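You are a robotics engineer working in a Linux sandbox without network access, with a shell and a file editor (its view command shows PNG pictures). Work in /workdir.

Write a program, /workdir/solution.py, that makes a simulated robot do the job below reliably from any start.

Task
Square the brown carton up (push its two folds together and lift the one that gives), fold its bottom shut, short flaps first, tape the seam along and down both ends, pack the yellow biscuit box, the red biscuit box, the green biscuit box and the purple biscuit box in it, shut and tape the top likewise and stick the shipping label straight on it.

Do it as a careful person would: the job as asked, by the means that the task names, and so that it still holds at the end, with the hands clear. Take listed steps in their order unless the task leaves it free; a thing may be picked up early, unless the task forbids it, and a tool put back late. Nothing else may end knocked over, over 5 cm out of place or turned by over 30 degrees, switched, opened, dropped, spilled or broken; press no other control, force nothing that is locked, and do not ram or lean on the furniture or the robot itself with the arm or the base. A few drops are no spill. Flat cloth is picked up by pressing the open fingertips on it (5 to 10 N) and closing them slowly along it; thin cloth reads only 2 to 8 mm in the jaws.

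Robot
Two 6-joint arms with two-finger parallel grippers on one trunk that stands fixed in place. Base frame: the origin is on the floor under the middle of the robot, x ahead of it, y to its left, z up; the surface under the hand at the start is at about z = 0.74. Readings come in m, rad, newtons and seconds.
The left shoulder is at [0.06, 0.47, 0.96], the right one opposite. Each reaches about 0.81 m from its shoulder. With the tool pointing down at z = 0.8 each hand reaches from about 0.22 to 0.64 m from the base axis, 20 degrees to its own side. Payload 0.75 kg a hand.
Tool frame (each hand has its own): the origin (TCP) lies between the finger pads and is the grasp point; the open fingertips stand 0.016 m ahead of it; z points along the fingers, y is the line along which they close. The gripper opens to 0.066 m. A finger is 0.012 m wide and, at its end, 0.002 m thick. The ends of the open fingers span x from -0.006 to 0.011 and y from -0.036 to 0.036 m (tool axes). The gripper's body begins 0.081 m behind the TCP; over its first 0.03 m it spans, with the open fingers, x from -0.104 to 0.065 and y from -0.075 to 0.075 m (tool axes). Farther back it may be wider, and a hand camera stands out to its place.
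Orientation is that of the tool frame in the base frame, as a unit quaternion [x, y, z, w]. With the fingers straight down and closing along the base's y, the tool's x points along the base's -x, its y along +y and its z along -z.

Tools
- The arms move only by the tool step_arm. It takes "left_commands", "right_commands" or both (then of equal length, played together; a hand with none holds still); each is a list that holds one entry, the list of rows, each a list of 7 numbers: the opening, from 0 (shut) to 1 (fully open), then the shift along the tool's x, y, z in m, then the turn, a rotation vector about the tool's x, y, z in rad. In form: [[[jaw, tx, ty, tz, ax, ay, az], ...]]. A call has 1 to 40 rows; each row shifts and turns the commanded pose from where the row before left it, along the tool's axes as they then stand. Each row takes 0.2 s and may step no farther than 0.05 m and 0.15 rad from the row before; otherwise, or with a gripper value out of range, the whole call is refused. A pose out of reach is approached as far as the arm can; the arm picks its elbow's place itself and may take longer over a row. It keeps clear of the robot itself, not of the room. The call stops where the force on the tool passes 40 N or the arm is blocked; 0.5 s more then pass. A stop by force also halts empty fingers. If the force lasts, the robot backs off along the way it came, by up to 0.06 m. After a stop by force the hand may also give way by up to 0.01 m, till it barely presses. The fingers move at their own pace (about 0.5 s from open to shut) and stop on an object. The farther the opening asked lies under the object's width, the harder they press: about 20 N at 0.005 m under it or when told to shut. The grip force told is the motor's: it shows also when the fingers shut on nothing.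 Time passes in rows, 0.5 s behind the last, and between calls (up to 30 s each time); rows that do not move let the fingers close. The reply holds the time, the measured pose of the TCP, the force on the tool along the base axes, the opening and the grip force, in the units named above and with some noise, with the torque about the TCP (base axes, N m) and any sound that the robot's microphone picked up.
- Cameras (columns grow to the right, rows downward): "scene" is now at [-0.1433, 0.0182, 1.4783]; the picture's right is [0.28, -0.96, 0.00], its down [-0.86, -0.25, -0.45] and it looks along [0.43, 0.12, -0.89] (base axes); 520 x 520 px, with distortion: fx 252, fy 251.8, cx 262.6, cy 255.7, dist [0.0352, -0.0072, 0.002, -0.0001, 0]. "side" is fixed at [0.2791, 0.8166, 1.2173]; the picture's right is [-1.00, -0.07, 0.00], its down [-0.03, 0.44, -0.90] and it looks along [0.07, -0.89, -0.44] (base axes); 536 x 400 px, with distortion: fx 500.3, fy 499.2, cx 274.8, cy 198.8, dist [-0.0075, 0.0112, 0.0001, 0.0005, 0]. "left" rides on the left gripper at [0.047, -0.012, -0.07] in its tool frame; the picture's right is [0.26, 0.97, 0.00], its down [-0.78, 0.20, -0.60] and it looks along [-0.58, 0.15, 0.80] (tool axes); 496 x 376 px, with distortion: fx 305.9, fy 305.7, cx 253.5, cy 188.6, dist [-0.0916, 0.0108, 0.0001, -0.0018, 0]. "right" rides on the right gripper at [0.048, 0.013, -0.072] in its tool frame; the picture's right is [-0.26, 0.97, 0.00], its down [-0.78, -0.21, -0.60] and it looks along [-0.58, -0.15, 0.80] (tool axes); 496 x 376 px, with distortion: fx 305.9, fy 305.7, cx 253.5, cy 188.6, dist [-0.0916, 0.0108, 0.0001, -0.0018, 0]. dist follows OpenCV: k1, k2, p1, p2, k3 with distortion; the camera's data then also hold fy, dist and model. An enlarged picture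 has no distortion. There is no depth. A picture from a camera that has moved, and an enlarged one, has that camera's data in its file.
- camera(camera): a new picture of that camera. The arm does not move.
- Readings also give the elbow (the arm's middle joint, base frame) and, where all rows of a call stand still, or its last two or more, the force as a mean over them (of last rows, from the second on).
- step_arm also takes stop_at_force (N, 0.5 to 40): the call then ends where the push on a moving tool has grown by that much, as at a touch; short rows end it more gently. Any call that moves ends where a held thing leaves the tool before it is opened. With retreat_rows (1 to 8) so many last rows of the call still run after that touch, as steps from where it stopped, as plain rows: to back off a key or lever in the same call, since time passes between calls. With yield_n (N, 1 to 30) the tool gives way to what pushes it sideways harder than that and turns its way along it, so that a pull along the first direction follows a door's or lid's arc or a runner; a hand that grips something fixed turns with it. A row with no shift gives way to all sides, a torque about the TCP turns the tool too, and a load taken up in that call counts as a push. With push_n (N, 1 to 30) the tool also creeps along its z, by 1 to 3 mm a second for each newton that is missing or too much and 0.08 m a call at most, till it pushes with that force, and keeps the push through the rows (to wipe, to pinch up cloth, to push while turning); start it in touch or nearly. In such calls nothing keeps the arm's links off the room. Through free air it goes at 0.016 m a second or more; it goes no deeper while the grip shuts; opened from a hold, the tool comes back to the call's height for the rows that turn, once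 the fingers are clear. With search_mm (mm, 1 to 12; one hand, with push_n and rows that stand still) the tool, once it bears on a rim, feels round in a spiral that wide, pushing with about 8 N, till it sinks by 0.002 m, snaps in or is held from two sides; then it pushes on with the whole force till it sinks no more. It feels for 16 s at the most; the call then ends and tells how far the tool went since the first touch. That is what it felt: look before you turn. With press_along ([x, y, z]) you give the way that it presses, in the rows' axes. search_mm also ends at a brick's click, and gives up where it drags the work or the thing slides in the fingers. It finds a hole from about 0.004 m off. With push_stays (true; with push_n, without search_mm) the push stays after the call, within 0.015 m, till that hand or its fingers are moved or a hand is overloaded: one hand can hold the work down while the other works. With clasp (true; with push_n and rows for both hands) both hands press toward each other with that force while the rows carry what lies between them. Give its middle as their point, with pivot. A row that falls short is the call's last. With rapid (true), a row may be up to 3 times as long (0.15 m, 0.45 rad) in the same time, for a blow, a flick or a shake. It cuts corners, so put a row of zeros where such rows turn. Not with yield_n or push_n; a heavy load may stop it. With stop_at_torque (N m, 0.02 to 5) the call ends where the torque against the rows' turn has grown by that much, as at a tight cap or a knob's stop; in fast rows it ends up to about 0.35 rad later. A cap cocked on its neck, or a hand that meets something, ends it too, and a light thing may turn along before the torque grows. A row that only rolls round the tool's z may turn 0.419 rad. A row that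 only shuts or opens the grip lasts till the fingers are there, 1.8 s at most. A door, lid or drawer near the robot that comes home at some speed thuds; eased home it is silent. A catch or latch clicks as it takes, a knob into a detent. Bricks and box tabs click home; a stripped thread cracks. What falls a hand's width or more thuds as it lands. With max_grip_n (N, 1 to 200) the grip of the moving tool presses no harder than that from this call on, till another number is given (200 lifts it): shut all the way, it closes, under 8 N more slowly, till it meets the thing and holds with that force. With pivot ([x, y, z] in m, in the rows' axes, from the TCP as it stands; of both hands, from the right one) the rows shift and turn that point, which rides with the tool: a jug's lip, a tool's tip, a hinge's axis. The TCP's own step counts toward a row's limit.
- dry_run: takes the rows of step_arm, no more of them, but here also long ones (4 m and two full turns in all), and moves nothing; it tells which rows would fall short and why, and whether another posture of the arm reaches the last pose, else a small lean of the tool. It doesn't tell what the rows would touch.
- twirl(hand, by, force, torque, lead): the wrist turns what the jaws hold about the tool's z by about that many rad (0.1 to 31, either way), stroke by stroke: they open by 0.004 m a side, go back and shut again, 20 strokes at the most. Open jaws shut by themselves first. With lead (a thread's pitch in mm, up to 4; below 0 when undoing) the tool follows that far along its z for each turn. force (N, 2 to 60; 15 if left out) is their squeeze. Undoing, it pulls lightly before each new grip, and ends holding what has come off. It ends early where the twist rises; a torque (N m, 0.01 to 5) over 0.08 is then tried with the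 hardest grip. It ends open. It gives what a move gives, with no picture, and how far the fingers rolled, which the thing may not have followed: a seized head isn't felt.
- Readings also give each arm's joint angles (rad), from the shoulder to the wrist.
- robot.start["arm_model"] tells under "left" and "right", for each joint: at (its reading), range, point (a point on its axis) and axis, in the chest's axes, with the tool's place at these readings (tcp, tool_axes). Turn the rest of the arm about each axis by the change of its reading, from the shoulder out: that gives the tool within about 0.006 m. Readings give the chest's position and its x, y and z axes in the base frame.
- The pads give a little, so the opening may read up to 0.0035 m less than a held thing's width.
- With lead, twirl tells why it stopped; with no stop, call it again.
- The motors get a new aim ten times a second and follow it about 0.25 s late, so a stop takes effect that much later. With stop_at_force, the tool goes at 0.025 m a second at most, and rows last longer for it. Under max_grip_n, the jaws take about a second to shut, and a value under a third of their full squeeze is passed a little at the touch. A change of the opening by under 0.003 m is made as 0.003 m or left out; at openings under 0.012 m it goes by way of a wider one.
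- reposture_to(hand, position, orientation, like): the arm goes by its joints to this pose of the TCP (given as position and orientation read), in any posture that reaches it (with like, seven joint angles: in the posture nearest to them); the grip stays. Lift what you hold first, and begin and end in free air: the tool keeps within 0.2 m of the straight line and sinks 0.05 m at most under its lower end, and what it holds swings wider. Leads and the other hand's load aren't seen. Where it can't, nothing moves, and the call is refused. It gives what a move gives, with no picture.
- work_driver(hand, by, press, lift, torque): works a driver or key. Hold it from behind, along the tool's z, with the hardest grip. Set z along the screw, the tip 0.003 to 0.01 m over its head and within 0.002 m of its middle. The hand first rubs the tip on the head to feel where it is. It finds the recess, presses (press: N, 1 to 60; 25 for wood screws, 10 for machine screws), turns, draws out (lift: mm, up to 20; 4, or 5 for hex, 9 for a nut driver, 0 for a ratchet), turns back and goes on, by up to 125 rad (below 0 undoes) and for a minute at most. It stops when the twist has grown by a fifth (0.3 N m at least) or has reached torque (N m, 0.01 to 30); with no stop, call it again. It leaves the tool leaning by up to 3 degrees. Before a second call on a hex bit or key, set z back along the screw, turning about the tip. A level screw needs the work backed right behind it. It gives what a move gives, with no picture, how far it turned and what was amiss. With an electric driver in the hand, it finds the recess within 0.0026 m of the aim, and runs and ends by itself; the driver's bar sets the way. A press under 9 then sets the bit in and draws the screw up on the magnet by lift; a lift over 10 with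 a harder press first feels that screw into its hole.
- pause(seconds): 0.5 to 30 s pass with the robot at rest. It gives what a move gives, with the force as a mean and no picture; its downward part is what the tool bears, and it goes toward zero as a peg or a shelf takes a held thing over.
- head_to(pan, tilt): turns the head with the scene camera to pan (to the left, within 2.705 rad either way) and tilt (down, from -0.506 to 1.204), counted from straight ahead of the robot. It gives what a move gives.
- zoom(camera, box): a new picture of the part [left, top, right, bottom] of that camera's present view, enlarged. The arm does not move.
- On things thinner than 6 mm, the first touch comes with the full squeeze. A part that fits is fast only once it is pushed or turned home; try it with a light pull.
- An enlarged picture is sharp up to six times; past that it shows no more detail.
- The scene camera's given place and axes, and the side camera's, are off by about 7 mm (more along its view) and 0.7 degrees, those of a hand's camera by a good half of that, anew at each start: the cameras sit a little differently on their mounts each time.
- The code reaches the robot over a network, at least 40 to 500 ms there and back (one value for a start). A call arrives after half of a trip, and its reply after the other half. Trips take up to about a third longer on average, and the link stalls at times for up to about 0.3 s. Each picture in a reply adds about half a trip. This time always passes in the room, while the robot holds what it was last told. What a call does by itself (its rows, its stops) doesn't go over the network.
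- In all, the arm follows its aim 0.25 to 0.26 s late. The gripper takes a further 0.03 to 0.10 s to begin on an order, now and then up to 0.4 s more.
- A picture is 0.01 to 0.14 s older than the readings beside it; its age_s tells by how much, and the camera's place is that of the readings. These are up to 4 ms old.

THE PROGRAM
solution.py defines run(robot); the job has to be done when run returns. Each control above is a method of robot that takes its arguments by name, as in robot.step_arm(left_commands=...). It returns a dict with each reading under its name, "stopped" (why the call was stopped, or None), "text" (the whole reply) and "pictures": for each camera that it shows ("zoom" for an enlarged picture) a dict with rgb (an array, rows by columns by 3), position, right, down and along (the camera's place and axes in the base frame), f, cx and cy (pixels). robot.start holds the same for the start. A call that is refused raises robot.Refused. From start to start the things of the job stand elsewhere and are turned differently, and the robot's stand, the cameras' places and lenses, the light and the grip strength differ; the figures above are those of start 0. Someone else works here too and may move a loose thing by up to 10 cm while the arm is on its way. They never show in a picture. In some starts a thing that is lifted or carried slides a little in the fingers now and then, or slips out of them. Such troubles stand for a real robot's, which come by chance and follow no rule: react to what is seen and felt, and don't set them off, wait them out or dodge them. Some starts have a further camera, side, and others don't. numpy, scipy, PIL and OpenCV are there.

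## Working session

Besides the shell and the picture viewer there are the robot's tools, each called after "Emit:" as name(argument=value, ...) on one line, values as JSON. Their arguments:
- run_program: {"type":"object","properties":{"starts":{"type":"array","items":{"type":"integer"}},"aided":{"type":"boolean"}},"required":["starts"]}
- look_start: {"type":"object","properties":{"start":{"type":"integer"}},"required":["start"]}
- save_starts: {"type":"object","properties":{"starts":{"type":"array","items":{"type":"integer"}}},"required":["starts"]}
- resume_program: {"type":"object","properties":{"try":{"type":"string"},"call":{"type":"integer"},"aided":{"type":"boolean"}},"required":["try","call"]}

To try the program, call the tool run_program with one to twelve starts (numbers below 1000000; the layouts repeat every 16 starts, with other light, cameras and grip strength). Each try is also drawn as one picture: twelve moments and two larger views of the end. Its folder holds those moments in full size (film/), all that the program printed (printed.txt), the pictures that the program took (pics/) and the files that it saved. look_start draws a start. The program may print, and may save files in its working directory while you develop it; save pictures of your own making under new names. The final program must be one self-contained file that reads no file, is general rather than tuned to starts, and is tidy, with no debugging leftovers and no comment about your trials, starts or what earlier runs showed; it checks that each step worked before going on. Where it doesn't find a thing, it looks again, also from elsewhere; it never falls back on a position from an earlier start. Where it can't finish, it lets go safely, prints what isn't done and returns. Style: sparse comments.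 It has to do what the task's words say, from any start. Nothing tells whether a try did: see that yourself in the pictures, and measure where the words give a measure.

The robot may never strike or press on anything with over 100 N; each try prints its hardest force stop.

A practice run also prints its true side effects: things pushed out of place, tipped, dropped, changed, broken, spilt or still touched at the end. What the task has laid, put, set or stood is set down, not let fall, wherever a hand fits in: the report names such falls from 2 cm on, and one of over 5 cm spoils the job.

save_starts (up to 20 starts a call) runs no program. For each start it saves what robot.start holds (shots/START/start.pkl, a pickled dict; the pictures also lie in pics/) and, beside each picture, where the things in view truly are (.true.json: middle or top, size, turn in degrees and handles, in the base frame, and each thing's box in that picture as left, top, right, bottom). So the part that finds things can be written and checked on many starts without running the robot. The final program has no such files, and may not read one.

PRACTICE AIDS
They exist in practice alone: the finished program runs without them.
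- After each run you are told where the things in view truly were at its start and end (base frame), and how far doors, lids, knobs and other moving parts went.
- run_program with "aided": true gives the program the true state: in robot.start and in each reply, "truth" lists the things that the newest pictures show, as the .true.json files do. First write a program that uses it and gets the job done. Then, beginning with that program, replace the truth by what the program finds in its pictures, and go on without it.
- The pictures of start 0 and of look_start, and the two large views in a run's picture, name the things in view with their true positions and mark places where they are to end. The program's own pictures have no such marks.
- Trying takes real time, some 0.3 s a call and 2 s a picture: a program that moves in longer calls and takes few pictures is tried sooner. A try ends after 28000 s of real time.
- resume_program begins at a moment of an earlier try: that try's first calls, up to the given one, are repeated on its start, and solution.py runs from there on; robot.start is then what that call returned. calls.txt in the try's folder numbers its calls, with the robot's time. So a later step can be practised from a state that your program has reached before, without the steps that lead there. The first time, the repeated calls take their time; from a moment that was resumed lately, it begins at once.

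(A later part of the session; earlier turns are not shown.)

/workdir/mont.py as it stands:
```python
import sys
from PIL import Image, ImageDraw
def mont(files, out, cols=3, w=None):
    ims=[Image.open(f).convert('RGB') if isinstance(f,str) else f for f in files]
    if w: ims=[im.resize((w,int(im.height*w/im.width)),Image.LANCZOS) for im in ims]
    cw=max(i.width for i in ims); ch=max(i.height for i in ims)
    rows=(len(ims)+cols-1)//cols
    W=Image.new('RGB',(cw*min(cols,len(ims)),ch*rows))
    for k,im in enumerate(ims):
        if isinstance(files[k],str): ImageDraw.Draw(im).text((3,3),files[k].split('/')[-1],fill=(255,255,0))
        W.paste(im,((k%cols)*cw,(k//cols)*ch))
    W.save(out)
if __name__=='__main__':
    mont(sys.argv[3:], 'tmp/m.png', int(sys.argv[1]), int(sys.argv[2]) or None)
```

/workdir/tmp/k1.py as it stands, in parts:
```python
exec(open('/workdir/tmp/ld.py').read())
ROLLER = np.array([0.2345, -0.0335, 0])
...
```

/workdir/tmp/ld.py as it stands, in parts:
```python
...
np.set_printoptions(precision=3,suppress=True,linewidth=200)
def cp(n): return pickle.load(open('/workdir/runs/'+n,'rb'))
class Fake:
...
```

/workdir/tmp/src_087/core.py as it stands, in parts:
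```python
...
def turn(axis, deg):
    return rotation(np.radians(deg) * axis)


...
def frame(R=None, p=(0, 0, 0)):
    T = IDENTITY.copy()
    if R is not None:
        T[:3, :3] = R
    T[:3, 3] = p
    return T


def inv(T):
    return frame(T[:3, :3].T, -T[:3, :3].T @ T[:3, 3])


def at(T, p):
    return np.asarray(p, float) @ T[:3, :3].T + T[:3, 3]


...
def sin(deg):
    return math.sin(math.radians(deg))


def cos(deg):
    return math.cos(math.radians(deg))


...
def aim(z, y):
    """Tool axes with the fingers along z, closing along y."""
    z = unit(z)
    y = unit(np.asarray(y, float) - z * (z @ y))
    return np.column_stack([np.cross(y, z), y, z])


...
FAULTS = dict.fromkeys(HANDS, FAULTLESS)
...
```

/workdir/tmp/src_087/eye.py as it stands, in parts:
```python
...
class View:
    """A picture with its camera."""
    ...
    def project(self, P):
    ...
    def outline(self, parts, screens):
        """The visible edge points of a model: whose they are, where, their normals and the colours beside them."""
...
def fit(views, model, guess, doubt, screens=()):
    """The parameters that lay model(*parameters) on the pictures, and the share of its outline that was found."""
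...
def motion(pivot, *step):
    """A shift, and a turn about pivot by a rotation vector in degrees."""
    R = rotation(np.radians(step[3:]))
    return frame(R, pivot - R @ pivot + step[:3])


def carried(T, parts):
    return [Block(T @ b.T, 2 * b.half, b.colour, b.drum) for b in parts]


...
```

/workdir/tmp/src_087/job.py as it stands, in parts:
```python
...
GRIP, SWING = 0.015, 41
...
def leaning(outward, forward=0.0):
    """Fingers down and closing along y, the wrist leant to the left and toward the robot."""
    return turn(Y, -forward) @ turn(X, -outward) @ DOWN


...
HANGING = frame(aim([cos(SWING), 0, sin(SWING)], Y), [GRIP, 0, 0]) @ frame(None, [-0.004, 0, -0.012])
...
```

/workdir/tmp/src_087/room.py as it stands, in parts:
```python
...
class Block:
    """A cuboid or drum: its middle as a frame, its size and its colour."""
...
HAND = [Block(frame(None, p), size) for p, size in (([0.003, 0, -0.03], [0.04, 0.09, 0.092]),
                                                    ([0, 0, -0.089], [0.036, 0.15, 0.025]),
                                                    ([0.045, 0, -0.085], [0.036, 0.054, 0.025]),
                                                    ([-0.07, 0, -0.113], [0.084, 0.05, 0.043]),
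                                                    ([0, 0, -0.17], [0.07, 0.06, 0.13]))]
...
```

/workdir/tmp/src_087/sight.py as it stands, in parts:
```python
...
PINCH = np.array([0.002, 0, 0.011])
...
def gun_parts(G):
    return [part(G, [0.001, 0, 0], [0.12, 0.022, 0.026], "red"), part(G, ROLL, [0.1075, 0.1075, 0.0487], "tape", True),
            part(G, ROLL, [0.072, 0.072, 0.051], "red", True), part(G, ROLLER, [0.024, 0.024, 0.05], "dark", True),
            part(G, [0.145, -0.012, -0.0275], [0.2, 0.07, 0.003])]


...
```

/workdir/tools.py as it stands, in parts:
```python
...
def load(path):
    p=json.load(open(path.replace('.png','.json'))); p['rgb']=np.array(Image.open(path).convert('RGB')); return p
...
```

View /workdir/tmp/m.png

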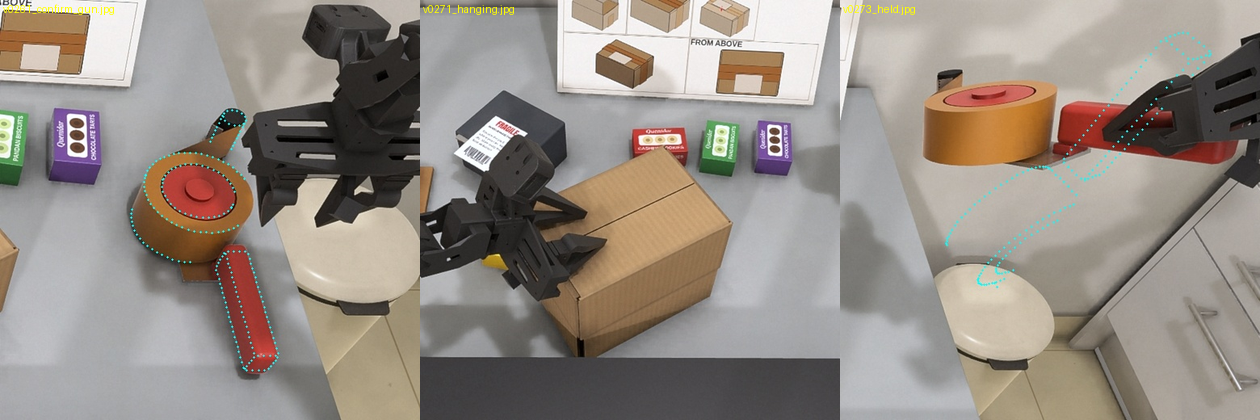

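```bash
cd /workdir && ls runs/087_start13 | grep -v "^v0" | tr '\n' ' '; ls runs/087_start13/pics | sed -n '1,12p' | tr '\n' ' '; cat runs/087_start13/pics/264_zoom.json | head -c 900; echo; grep -n "see gun\|hanging\|swung" runs/087_start*/log.txt | cut -c15-150 | grep -v "see gun" | awk '{print $1,$2,$3,$4,$8,$9,$10,$(NF-4),$(NF-3),$(NF-2),$NF}' | grep hanging; grep -h -A1 "hanging" runs/087_start*/log.txt | grep held
```

```text
calls.txt cp0.pkl cp1.pkl cp10.pkl cp2.pkl cp3.pkl cp4.pkl cp5.pkl cp6.pkl cp7.pkl cp8.pkl cp9.pkl film film.png log.txt pics printed.txt solution.py v1001_.jpg v1003_.jpg v1011_pinned.jpg v1012_carton.jpg v1013_held.jpg v1015_held.jpg v1020_poised.jpg v1022_held.jpg v1025_poised.jpg v1027_.jpg v1028_held.jpg v1030_.jpg v1032_held.jpg v1034_poised.jpg v1036_.jpg v1038_.jpg v1040_.jpg v1042_held.jpg v1046_poised.jpg v1048_held.jpg v1051_poised.jpg v1053_bear.jpg v1055_bear.jpg v1056_held.jpg v1058_.jpg v1061_.jpg v1063_.jpg v1065_swungback.jpg v1067_nose.jpg v1069_half.jpg v1071_laid.jpg v1078_carton.jpg v1079_tape.jpg v1084_tape.jpg v1089_tape.jpg v1090_carton.jpg v1091_feeder.jpg v1094_confirm_feeder.jpg v1100_peeled.jpg v1105_label.jpg v1112_laid.jpg v1133_label.jpg v1135_label.jpg v1140_label.jpg v1145_label.jpg v1146_trouble.jpg v1154_carton.jpg v1155_feeder.jpg v1157_feeder.jpg v1162_feeder.jpg v1167_feeder.jpg v1170_confirm_feeder.jpg v1171_trouble.jpg v1179_carton.jpg v1180_feeder.jpg v1182_feeder.jpg v1187_feeder.jpg v1188_trouble.jpg 000_left.json 000_left.png 000_right.json 000_right.png 000_scene.json 000_scene.png 000_side.json 000_side.png 006_scene.json 006_scene.png 007_zoom.json 007_zoom.png {"position": [-0.1332, 0.0, 1.4857], "right": [0.0002, -1.0, 0.0], "down": [-0.8423, -0.0002, -0.539], "along": [0.539, 0.0, -0.8423], "f":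 807.4, "cx": 218.0, "cy": 345.6, "age_s": 0.02}
10/log.txt:64: 346 hanging: lag [1 -1 3] [74 -361 -49] 15
10/log.txt:177: 700 hanging: lag [2 0 5] [24 -334 19] 17
13/log.txt:46: 270 hanging: lag [-5 -8 -0] [-16 -444 -19] 21
13/log.txt:149: 538 hanging: lag [-0 -5 -7] [-73 -429 -39] 17
13/log.txt:284: 980 hanging: lag [4 -6 -1] [-62 -423 26] 17
14/log.txt:43: 252 hanging: lag [3 4 3] [64 -335 -5] 29
14/log.txt:161: 644 hanging: lag [3 -0 1] [13 -293 62] 28
15/log.txt:49: 306 hanging: lag [3 -1 1] [39 -303 -9] 25
2/log.txt:64: 395 hanging: lag [2 9 1] [-124 -466 -64] 8
4/log.txt:69: 333 hanging: lag [3 -5 3] [10 -452 -17] 23
8/log.txt:49: 283 hanging: lag [-1 -0 2] [-25 -395 -64] 9
8/log.txt:165: 534 hanging: lag [2 2 1] [-23 -409 -60] 11
8/log.txt:274: 892 hanging: lag [3 -0 1] [-63 -377 9] 11
  349 held 0.56 err [2 -2 -1] psi 41
  703 held 0.56 err [4 -1 -2] psi 42
  273 held 0.02 err [-151 -71 -115] psi -20
  541 held 0.58 err [3 -4 1] psi 37
  983 held 0.57 err [3 -4 0] psi 38
  255 held 0.51 err [2 4 -1] psi 21
  647 held 0.51 err [1 5 -1] psi 23
  309 held 0.50 err [1 4 -1] psi 23
  398 held 0.60 err [1 -2 -2] psi 48
  336 held 0.51 err [1 5 -2] psi 28
  286 held 0.54 err [4 -1 -1] psi 48
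  537 held 0.54 err [2 -4 0] psi 46
  895 held 0.56 err [2 -3 0] psi 49
```

```bash
cd /workdir && cat > tmp/pic.py <<'E'
exec(open('/workdir/tmp/ld.py').read())
import json,glob,os
from PIL import Image
def resume(path):
    calls,n,job,faults=pickle.load(open('/workdir/runs/'+path,'rb')); FAULTS.update(faults); return job
def pic(path):
    d=json.load(open(path.replace('.png','.json'))); d['rgb']=np.array(Image.open(path).convert('RGB')); return d
def overlay(name, v, parts, screens=()):
    im = np.clip(v.rgb * 130, 0, 255).astype(np.uint8).copy()
    for u, w in v.outline(parts, screens)[2]: cv2.circle(im, (int(round(u)), int(round(w))), 1, (0, 255, 255), -1)
    cv2.imwrite(f"/workdir/tmp/{name}.jpg", im[..., ::-1])
E
cat > tmp/a.py <<'E'
exec(open('/workdir/tmp/pic.py').read())
j=resume('087_start13/cp4.pkl'); s=j.sight
tool=frame(turn(Z, 25) @ leaning(0, 41), [0.34, -0.43, 1.13])
for f in sorted(glob.glob('runs/087_start13/pics/2[3-9]*_zoom.png')):
    v=View(pic(f),s.fix,s.grey['scene'])
    c=v.project(at(tool@inv(HANGING),[0.11,0,0]))
    if np.abs(c-260).max()>60: continue
    grip=frame(aim([cos(-20), 0, sin(-20)], Y), [GRIP, 0, 0]) @ frame(None, [-0.004, 0, -0.012])
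    def gun(swing, pry, twist, x, y, z):
        return tool @ motion(PINCH, 0, 0, 0, 0, swing, 0) @ motion(PINCH, 0, 0, 0, pry, 0, twist) @ inv(grip) @ frame(None, [x, y, z])
    x,sh=fit([v], lambda *p: gun_parts(gun(*p)), [0] * 6, [8, 3, 3, 0.01, 0.0015, 0.005])
    print(f,x,sh, at(inv(tool)@gun(*x),[[-0.059,0,0.013],[-0.059,0,-0.013]])); overlay('a',v,gun_parts(gun(*x))+[Block(b.T,2*b.half,'dark') for b in carried(tool,HAND)])
E
python3 tmp/a.py
```

```text
(no output)
```

```bash
cd /workdir && ls runs/087_start13/pics | grep png | awk -F_ '$1>200 && $1<300' | tr '\n' ' '; sed -i 's/2\[3-9\]\*_zoom/*_zoom/; s/if np.abs(c-260).max()>60: continue/if np.abs(c-v.rgb.shape[0]\/2).max()>50: continue/' tmp/a.py; python3 tmp/a.py
```

```text
201_zoom.png 202_zoom.png 203_zoom.png 204_zoom.png 205_zoom.png 209_zoom.png 216_zoom.png 224_zoom.png 225_zoom.png 226_zoom.png 227_zoom.png 228_zoom.png 229_zoom.png 234_zoom.png 239_zoom.png 247_zoom.png 254_zoom.png 261_zoom.png 264_zoom.png 267_zoom.png 276_zoom.png 277_zoom.png 278_zoom.png 279_zoom.png 280_zoom.png 281_zoom.png 282_zoom.png 286_zoom.png 293_zoom.png 294_zoom.png 297_zoom.png runs/087_start13/pics/1042_zoom.png [ 6.249 -0.523  0.871  0.    -0.     0.005] 0.026909341639893804 [[ 0.004 -0.001 -0.064]
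 [ 0.03  -0.    -0.058]]
runs/087_start13/pics/1044_zoom.png [ 4.322 -0.346  0.505  0.    -0.     0.005] 0.030118417524608438 [[ 0.007 -0.    -0.064]
 [ 0.032 -0.    -0.057]]
runs/087_start13/pics/310_zoom.png [-1.128  0.046  1.023 -0.006 -0.    -0.002] 0.4226046285942072 [[ 0.023 -0.    -0.067]
 [ 0.047  0.    -0.057]]
runs/087_start13/pics/587_zoom.png [ 4.388 -0.341  0.428  0.    -0.     0.009] 0.02817145151275229 [[ 0.003 -0.001 -0.065]
 [ 0.028 -0.    -0.058]]
runs/087_start13/pics/590_zoom.png [ 2.602  0.026 -0.444  0.     0.    -0.003] 0.016246812176194367 [[ 0.016 -0.    -0.062]
 [ 0.041 -0.    -0.054]]
```

```bash
cd /workdir && cat >> tmp/a.py <<'E'
v=View(pic('runs/087_start13/pics/310_zoom.png'),s.fix,s.grey['scene'])
x,sh=fit([v], lambda *p: gun_parts(gun(*p)), [0] * 6, [8, 3, 3, 0.01, 0.003, 0.005]); print(x,sh)
overlay('a',v,gun_parts(gun(*x))+[Block(b.T,2*b.half,'dark') for b in carried(tool,HAND[1:4])])
E
python3 tmp/a.py | tail -1; python3 mont.py 2 520 tmp/a.jpg runs/087_start13/v0541_held.jpg
```

```text
[-1.182 -0.053  0.973 -0.005 -0.001 -0.002] 0.42391965111730545
```

View /workdir/tmp/m.png

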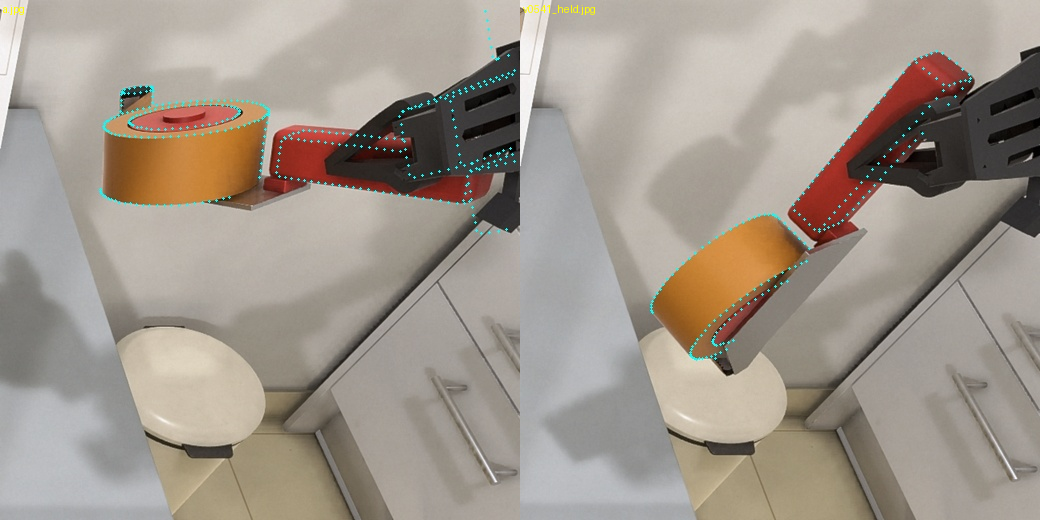

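```bash
cd /workdir; for s in 8 10 13 14 15 4; do echo "== $s"; grep -A6 "poised (0.135" runs/087_start$s/log.txt | grep "0.06 \|held\|heard" | sed 's/lag .*\] o/o/; s/0\.[0-9]* -\?0\.[0-9]* [0-9]* th[0-9]*//; s/\[ *0.06 *//; s/3\. *0.00.*\]://' | tr '\n' '|' | sed 's/  */ /g' | cut -c1-700; echo; done
```

```text
== 8
 327 heard: rip| 327 -0.034 o 0.0 23.9 lb90 roller [-5 114 -34] lean -8| 329 held 0.37 err [5 -1 -3] psi 48| 330 -0.006 o 0.0 24.1 roller [-3 114 -10] lean -8| 333 held 0.70 err [0 1 -3] psi 48| 380 -0.034 o 0.0 22.9 roller [-3 115 -35] lean -8| 382 held 0.55 err [8 3 -6] psi 48| 383 -0.001 o 0.0 23.0 roller [2 113 -5] lean -8| 386 held 0.71 err [1 -1 -3] psi 47| 390 heard: rip| 432 -0.034 o 0.0 22.3 roller [-2 115 -38] lean -7| 434 held 0.57 err [3 1 -4] psi 46| 435 -0.001 o 0.0 22.7 roller [-1 114 -3] lean -7| 438 held 0.73 err [1 2 -3] psi 46| 442 heard: rip| 577 heard: rip| 577 -0.034 o 0.0 23.9 roller [1 116 -33] lean -8| 579 held 0.37 err [6 -3 -3] psi 46| 580 heard: rip| 580 -0.006 o 

== 10
 391 heard: rip| 391 -0.034 o 0.0 23.1 roller [-6 115 -33] lean -7| 393 held 0.61 err [10 3 -7] psi 39| 394 heard: rip| 394 -0.003 o 0.0 23.7 roller [-6 115 -5] lean -7| 397 held 0.66 err [0 0 -4] psi 40| 745 heard: rip| 745 -0.034 o 0.0 23.3 bt90 ft90 lt90 rt90 roller [1 115 -40] lean -6| 747 held 0.49 err [6 1 -5] psi 41| 748 heard: rip| 748 0.004 o 0.0 23.4 bt90 ft90 lt90 rt90 roller [-2 115 -6] lean -6| 751 held 0.65 err [2 2 -4] psi 42| 801 -0.034 o 0.0 22.9 bt90 ft90 lt90 rt90 roller [5 115 -37] lean -6| 803 held 0.51 err [10 3 -5] psi 40| 804 heard: rip| 804 -0. o 0.0 22.7 bt90 ft90 lt90 rt90 roller [4 116 -2] lean -6| 807 held 0.70 err [2 -1 -2] psi 39| 857 -0.034 o 0.0 22.1 bt90 ft9

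== 13
 315 -0.034 o 0.0 21.8 bb53 roller [187 70 82] lean 1| 317 held 0.00 err [-155 -99 -117] psi -20| 318 -0.008 o 0.0 21.8 bb53 roller [186 69 109] lean 2| 321 held 0.03 err [-178 -87 -113] psi -19| 374 -0.034 o 0.0 21.8 bb53 roller [182 61 64] lean 4| 376 held 0.00 err [-157 -107 -107] psi -19| 377 0.001 o 0.0 21.8 bb53 roller [188 67 114] lean 3| 380 held 0.01 err [-150 -72 -106] psi -18| 433 -0.034 o 0.0 21.8 bb53 roller [180 62 66] lean 4| 435 held 0.00 err [-152 -100 -107] psi -18| 436 -0.001 o 0.0 21.8 bb53 roller [182 66 108] lean 3| 439 held 0.01 err [-161 -81 -108] psi -18| 580 heard: rip| 580 -0.034 o 0.0 23.1 roller [-15 115 -45] lean -6| 582 held 0.54 err [9 0 -4] psi 41| 583 heard:

== 14
 296 heard: rip| 296 -0.034 o 0.0 23.0 roller [-4 113 -37] lean -6| 298 held 0.60 err [5 2 -4] psi 38| 299 heard: rip| 299 -0.001 o 0.0 23.0 roller [-2 115 -3] lean -6| 302 held 0.71 err [1 -0 -2] psi 38| 690 heard: rip| 690 -0.034 o 0.0 23.1 bt90 ft90 lt90 rt90 roller [-5 115 -40] lean -7| 692 held 0.63 err [3 -2 -3] psi 44| 693 heard: rip| 693 0.001 o 0.0 23.1 bt90 ft90 lt90 rt90 roller [-3 114 -6] lean -6| 696 held 0.73 err [-0 -1 -1] psi 44|

== 15
 350 heard: rip| 350 -0.034 o 0.0 23.0 roller [-3 113 -40] lean -6| 352 held 0.58 err [5 2 -5] psi 42| 353 heard: rip| 353 0.003 o 0.0 23.0 roller [-2 114 0] lean -6| 356 held 0.68 err [2 -1 -3] psi 42|

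== 4
 379 heard: rip| 379 -0.034 o 0.0 23.0 roller [-3 114 -37] lean -6| 381 held 0.55 err [9 3 -7] psi 39| 382 heard: rip| 382 0.001 o 0.0 23.0 roller [2 112 6] lean -5| 385 held 0.67 err [1 -0 -4] psi 38| 432 heard: rip| 432 -0.034 o 0.0 22.3 roller [-5 114 -31] lean -6| 434 held 0.55 err [12 3 -8] psi 37| 435 heard: rip| 435 -0.003 o 0.0 22.3 roller [-1 114 -1] lean -6| 438 held 0.68 err [0 -1 -3] psi 36|
```

```bash
cd /workdir && awk '/^## step 4/{p=1} /^## step 4 .* try 1/{p=0} p' runs/087_start8/log.txt | grep "heard\|tape\|roller" | sed 's/lag .*\] o/o/; s/0\.[0-9]* -\?0\.[0-9]* [0-9]* th[0-9]*//' | awk '$1>320 && ($1<365 || $1>470)' | sed 's/  */ /g' | cut -c1-110; ls runs/087_start8 | grep tape; python3 mont.py 3 420 $(ls runs/087_start8/v*_tape.jpg | sed -n '2p;3p;5p')
```

```text
 325 poised (0.135, -0.034, -8, 0.004): o 0.0 21.8 lb90 roller [8 132 -30] lean -8
 327 heard: rip
 327 [ 0.06 -0.034 3. 0.004]: o 0.0 23.9 lb90 roller [-5 114 -34] lean -8
 330 [ 0.06 -0.006 3. 0.005]: o 0.0 24.1 roller [-3 114 -10] lean -8
 334 poised (0.1, 0.035, -8): o 0.0 21.8 roller [-0 98 38] lean -8
 336 heard: snap, rip
 336 [ 0.088 0.012 -4. 0.002]: o 0.0 21.8 roller [-2 85 14] lean -3
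 338 heard: rip, rip, rip, rip
 338 [ -0.09 0.012 -10. 0.005]: o 0.0 21.8 roller [-1 -92 14] lean -10
 340 [ -0.095 0.028 -15. ]: o 0.0 21.8 roller [2 -98 39] lean -15
 347 poised (-0.135, 0.03, -80): o 0.0 22.0 roller [4 -143 30] lean -79
 353 poised (-0.13, -0.006, -80, -0.003): o 0.0 22.0 roller [-3 -131 -7] lean -80
 355 heard: rip
 355 bear -0.115: o 0.0 23.4 roller [-2 -117 -27] lean -74
 357 heard: rip
 357 bear -0.105: o 0.0 23.6 roller [-4 -117 -29] lean -73
 360 [ -0.105 -0.012 -80. -0.005]: o 0.0 23.6 roller [-5 -117 -38] lean -73
 363 heard: snap
 363 [ -0.2 0.03 -55. ]: o 0.0 23.6 roller [2 -222 17] lean -49
 471 swung back: o 0.0 21.8 bb89 roller [38 -431 -78] lean 10
 473 nose: o 0.0 21.8 bb89 roller [99 -468 -137] lean 23
 475 half: o 0.0 21.8 bb89 roller [93 -466 -133] lean 36
 486 tape ok 0.55
 491 tape 0.52 0.53 0.57 1.00 1.02
 496 tape ok 0.54
v0486_tape.jpg
v0491_tape.jpg
v0496_tape.jpg
v0631_tape.jpg
v0636_tape.jpg
v0641_tape.jpg
v1097_tape.jpg
v1102_tape.jpg
v1107_tape.jpg
```

View /workdir/tmp/m.png

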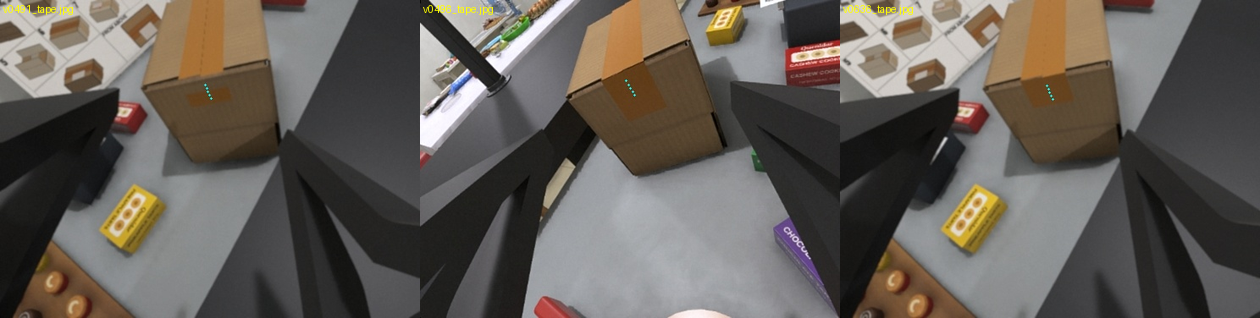

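```bash
cd /workdir && f(){ grep "heard\|tape\|roller\|held" runs/087_start$1/log.txt | sed 's/lag .*\] o/o/; s/0\.[0-9]* -\?0\.[0-9]* [0-9]* th[0-9]*//; s/[bflr]t9[01] //g; s/o 0.0//' | awk -v a=$2 -v b=$3 '$1>a && $1<b' | sed 's/  */ /g' | cut -c1-100; }; f 10 748 785; echo; f 4 382 418; echo; f 2 473 490;  for s in 10 13 14 15 4; do echo "== $s"; grep -A9 "poised (-0.13, " runs/087_start$s/log.txt | grep "bear\|-80\. \|heard" | sed 's/lag .*\] o 0.0//; s/0\.[0-9]* -\?0\.[0-9]* [0-9]* th[0-9]*//; s/[bflr][tb][0-9][0-9] //g; s/heard: //; s/roller//; s/\[ *-0.*\]:/end/; s/^ *[0-9]* //' | tr '\n' '|' | sed 's/  */ /g' | cut -c1-420; echo; done
```

```text
 751 held 0.65 err [2 2 -4] psi 42
 754 poised (0.1, 0.035, -8): 21.7 roller [-3 99 38] lean -8
 756 heard: rip
 756 [ 0.088 0.012 -4. 0.002]: 21.8 roller [-2 85 15] lean -3
 758 heard: rip, rip, rip
 758 [ -0.09 0.012 -10. 0.005]: 21.7 roller [-0 -94 15] lean -9
 760 [ -0.095 0.028 -15. ]: 21.7 roller [3 -98 44] lean -15
 762 heard: snap
 763 held 0.48 err [-2 1 2] psi 42
 767 poised (-0.135, 0.03, -80): 21.8 roller [1 -137 30] lean -80
 770 held 0.48 err [-2 1 3] psi 42
 771 poised (-0.13, -0.006, -80, -0.003): 21.8 roller [-0 -132 -6] lean -80
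 773 heard: rip
 773 bear -0.115: 22.0 roller [1 -116 -8] lean -78
 775 bear -0.111: 22.5 roller [2 -116 -16] lean -75
 777 heard: rip
 777 bear -0.108: 22.9 roller [1 -116 -20] lean -74
 779 held 0.58 err [-0 2 3] psi 43
 780 heard: rip
 780 [ -0.108 -0.023 -80. -0.005]: 23.0 roller [-4 -117 -45] lean -74
 783 heard: snap
 783 [ -0.2 0.03 -55. ]: 23.0 roller [4 -223 22] lean -49

 385 held 0.67 err [1 -0 -4] psi 38
 387 poised (0.1, 0.035, -8): 21.6 roller [2 102 39] lean -8
 389 [ 0.088 0.012 -4. 0.002]: 21.6 roller [1 86 14] lean -3
 391 heard: rip, rip, rip
 391 [ -0.09 0.012 -10. 0.005]: 21.6 roller [-1 -95 14] lean -9
 393 [ -0.095 0.028 -15. ]: 21.6 roller [2 -100 43] lean -14
 395 heard: snap
 396 held 0.47 err [-3 1 1] psi 38
 399 poised (-0.135, 0.03, -80): 21.6 roller [3 -137 29] lean -80
 402 held 0.48 err [-3 1 1] psi 38
 403 poised (-0.13, -0.006, -80, -0.003): 21.6 roller [-0 -133 -9] lean -80
 405 heard: rip
 405 bear -0.115: 21.6 roller [-0 -117 -12] lean -78
 407 bear -0.111: 21.6 roller [0 -117 -13] lean -77
 409 held 0.55 err [-1 2 2] psi 39
 410 heard: rip
 410 [ -0.111 -0.028 -80. -0.005]: 22.0 roller [-3 -117 -42] lean -77
 413 heard: snap
 413 [ -0.2 0.03 -55. ]: 22.0 roller [6 -208 27] lean -52
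 415 [ -0.17 0.09 -25. ]: 22.0 roller [0 -178 89] lean -22

 474 heard: rip
 474 [ -0.102 -0.012 -80. -0.005]: 25.7 roller [-21 -117 -49] lean -70
 477 heard: snap
 477 [ -0.2 0.03 -55. ]: 25.4 roller [-18 -231 11] lean -44
 479 [ -0.17 0.09 -25. ]: 23.2 roller [-7 -182 90] lean -21
 482 held 0.61 err [5 -1 -3] psi 48
 484 held 0.64 err [2 2 -4] psi 46
 488 poised (0.145, 0.05, -20): 23.2 roller [-0 142 51] lean -19
== 10
rip|bear -0.115: 22.1 [-3 -117 -14] lean -77|rip|bear -0.110: 22.7 [2 -117 -23] lean -74|bear -0.107: 22.7 [6 -116 -22] lean -75|end 22.7 [5 -117 -37] lean -75|snap|rip|bear -0.115: 22.0 [1 -116 -8] lean -78|bear -0.111: 22.5 [2 -116 -16] lean -75|rip|bear -0.108: 22.9 [1 -116 -20] lean -74|rip|end 23.0 [-4 -117 -45] lean -74|snap|rip|bear -0.115: 22.5 [4 -115 -17] lean -76|rip|bear -0.108: 22.7 [10 -116 -23] lean -7

== 13
bear -0.115: 21.8 [178 -201 12] lean -81|bear -0.098: 21.8 [176 -186 12] lean -81|bear -0.084: 21.8 [176 -170 12] lean -81|bear -0.067: 21.8 [175 -154 12] lean -81|end 21.8 [173 -139 -16] lean -81|bear -0.115: 21.8 [172 -197 11] lean -80|bear -0.098: 21.8 [174 -182 12] lean -80|bear -0.081: 21.8 [173 -167 13] lean -80|bear -0.065: 21.8 [171 -148 14] lean -81|end 21.8 [170 -136 -21] lean -79|bear -0.115: 21.8 [169 -19

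== 14
rip|bear -0.115: 21.8 [-4 -115 -9] lean -80|rip|end 21.8 [-3 -115 -36] lean -79|snap|rip|bear -0.115: 21.8 [-4 -116 -9] lean -78|rip|end 21.8 [-4 -117 -38] lean -78|snap|

== 15
rip|bear -0.115: 21.8 [-6 -117 -13] lean -78|rip|end 21.8 [-6 -117 -37] lean -78|snap|

== 4
rip|bear -0.115: 21.6 [-0 -117 -12] lean -78|bear -0.111: 21.6 [0 -117 -13] lean -77|rip|end 22.0 [-3 -117 -42] lean -77|snap|rip|bear -0.115: 21.6 [-4 -117 -13] lean -79|rip|end 22.0 [-4 -116 -32] lean -79|snap|
```

```bash
cd /workdir && tail -22 runs/087_start2/log.txt | sed 's/lag .*\] o/o/' | cut -c1-180; cat runs/087_start2/printed.txt | tail -3; grep -h "left the tool" runs/08[5-7]_*/log.txt | cut -c1-60; grep "TROUBLE.*left the tool" runs/08[4-7]_*/log.txt | sed 's/stopped in row.*measured one//' | cut -c1-150
```

```text
  536 held 0.59 err [1 1 -1] psi 41
  538 held 0.59 err [-2 -0 -3] psi 38
  542 poised (0.145, 0.05, -20): o 0.0 23.2 0.306 -0.022 29 th89  roller [-3 150 49] lean -20
  545 held 0.56 err [-1 0 -4] psi 36
  549 poised (0.135, -0.034, -8, 0.004): o 0.0 22.7 0.306 -0.022 29 th89  roller [4 135 -35] lean -8
  551 [ 0.06  -0.034  3.     0.004]: o 0.0 22.4 0.306 -0.022 29 th89  roller [4 116 -43] lean -8
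  553 held 0.58 err [13 2 -7] psi 33
!! TROUBLE 553 the right hand cannot reach [0.26 0.08 1.16] ['tape', 'pin_and_strip', 'strip', 'roll_to', 'roll']
?? 558 ['left hand out of reach, approached as far as the arm can: row 5 (row 5: the arm would meet the other arm; short by 0.024 m and 0.052 rad)']
?? 559 ['left hand out of reach, approached as far as the arm can: row 1 (row 1: the arm would meet the other arm; short by 0.045 m and 0.07 rad)']
?? 560 ['left hand out of reach, approached as far as the arm can: row 1 (row 1: the arm would meet the other arm; short by 0.049 m and 0.07 rad)']
  rated return_gun -0.60 None
## step 4 taping the bottom try 2 call 560 t=957 real=1345
!! TROUBLE 564 the hands have no room for it ['make_room', 'tape', 'choose']
?? 566 ['left hand out of reach, approached as far as the arm can: row 1 (row 1: the arm would meet the other arm; short by 0.006 m and 0.017 rad)']
?? 567 ['left hand out of reach, approached as far as the arm can: row 1 (row 1: the arm would meet the other arm; short by 0.008 m and 0.017 rad)']
?? 568 ['left hand out of reach, approached as far as the arm can: row 1 (row 1: the arm would meet the other arm; short by 0.049 m and 0.07 rad)']
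?? 569 ['left hand out of reach, approached as far as the arm can: row 1 (row 1: the arm would meet the other arm; short by 0.048 m and 0.07 rad)']
?? 570 ['left hand out of reach, approached as far as the arm can: row 1 (row 1: the arm would meet the other arm; short by 0.048 m and 0.07 rad)']
  rated return_gun -0.60 None
## step 4 taping the bottom try 3 call 570 t=969 real=1369
!! CRASH SystemError('stop') [('carry_out', 2063), ('job_note', 2179)]
!! 475 step_arm stopped in row 6 (right hand): the held thin
!! TROUBLE 475 stopped in row 6 (right hand): the held thing
!! 548 step_arm stopped in row 7 (right hand): the held thin
!! TROUBLE 548 stopped in row 7 (right hand): the held thing
!! 355 step_arm stopped in row 14 (right hand): the held thi
!! TROUBLE 355 stopped in row 14 (right hand): the held thin
!! 213 step_arm stopped in row 14 (left hand): the held thin
runs/085_start3/log.txt:!! TROUBLE 475  ['pack', 'pick']
runs/087_start14/log.txt:!! TROUBLE 548  ['pack', 'pick']
runs/087_start2/log.txt:!! TROUBLE 355  ['tape', 'press_and_tack', 'take_gun']
```

```bash
cd /workdir && grep "TROUBLE" runs/087_*/log.txt | sed 's/runs.087_start//; s/.log.txt:!! TROUBLE//; s/stopped in row [0-9]* //; s/; the commanded[^[]*//; s/the force on the tool/F/' | cut -c1-150 | tr -d "'" | grep -v "stick_label.*not found\|not found.*stick_label"; grep -h "see carton" runs/087_start{10,14}/log.txt | awk '{for(i=1;i<=NF;i++) if($i ~ /\]$/){print $(i+1); break}}' | sort -n | tr '\n' ' '
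```

```text
0 180 (right hand): F passed its limit at 40 N (the readings are from after the [square_up, open_up, square]
0 200 (right hand): F passed its limit at 54 N (the readings are from after the [square_up, open_up, square, settle]
0 222 (left hand): F passed its limit at 46 N (the readings are from after the  [square_up, open_up, square]
1 127 the green box is not in the right hand [make_room, set_aside, pick, check_grip]
1 171 (right hand): F passed its limit at 40 N (the readings are from after the [square_up, bring, drag]
1 194 (right hand): F passed its limit at 40 N (the readings are from after the [square_up, bring, drag]
10 186 the carton did not stay open [square_up]
11 124 the purple box is not in the right hand [make_room, set_aside, pick, check_grip]
11 145 the purple box is not in the right hand [make_room, set_aside, pick, check_grip]
13 503 the seam is not taped [tape]
13 787 the red box is not in the right hand [pack, pick, check_grip]
13 811 the red box is not in the right hand [pack, pick, check_grip]
13 1170 the feeder has been moved [stick_label, stick, peel, confirm]
14 548 (right hand): the held thing left the tool[pack, pick]
15 466 the flap is not in the left hand [top_up, stand_up, stand, stand, pinch_both, check_grip]
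15 500 the flap is not in the right hand [top_up, stand_up, stand, flare, flare, check_grip]
15 512 the hands have no room for it [make_room, top_up, stand_up, choose]
2 187 the carton did not open [square_up, open_up, square]
2 355 (right hand): the held thing left the tool[tape, press_and_tack, take_gun]
2 553 the right hand cannot reach [0.26 0.08 1.16] [tape, pin_and_strip, strip, roll_to, roll]
2 564 the hands have no room for it [make_room, tape, choose]
4 187 the yellow box is not in the left hand [make_room, set_aside, pick, check_grip]
4 208 the yellow box is not in the left hand [make_room, set_aside, pick, check_grip]
4 536 there is no free place for the yellow box [make_room, set_aside]
4 549 there is no free place for the yellow box [make_room, set_aside]
4 562 there is no free place for the yellow box [make_room, set_aside]
5 174 the carton did not stay open [square_up]
5 194 (right hand): F passed its limit at 41 N (the readings are from after the [square_up, bring, drag]
5 264 the carton did not stay open [square_up]
6 151 (left hand): F passed its limit at 49 N (the readings are from after the  [square_up, open_up, square]
6 169 (left hand): F passed its limit at 69 N (the readings are from after the  [square_up, open_up, square]
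6 187 (left hand): F passed its limit at 54 N (the readings are from after the  [square_up, open_up, square]
8 138 (left hand): F passed its limit at 41 N (the readings are from after the  [square_up, open_up, square]
8 496 the left end is not taped [tape]
8 1184 the feeder has been moved [stick_label, stick, peel, confirm]
8 1201 the hands have no room for it [stick_label, choose]
0.16 0.69 0.70 0.70 0.71 0.71 0.72 0.72 0.72 0.73 0.73 0.73 0.74 0.74 0.74 0.74 0.74 0.74 0.74 0.74 0.75 0.75 0.76 0.76 0.76 0.77 0.77 0.77 0.77 0.77 0.77 0.77 0.78 0.78 0.79 0.79 0.79 0.79 0.79 0.80 0.80 0.80 0.80 0.80 0.80 0.80 0.81 0.81 0.81 0.81 0.82 0.82 0.82 0.83 0.83 0.84 0.84 0.84 0.84 0.84 0.85 0.85 0.85 0.86 0.86 0.86 0.86 0.86 0.86 0.86 0.86 0.86 0.86 0.86 0.87 0.87 0.87 0.89 
```

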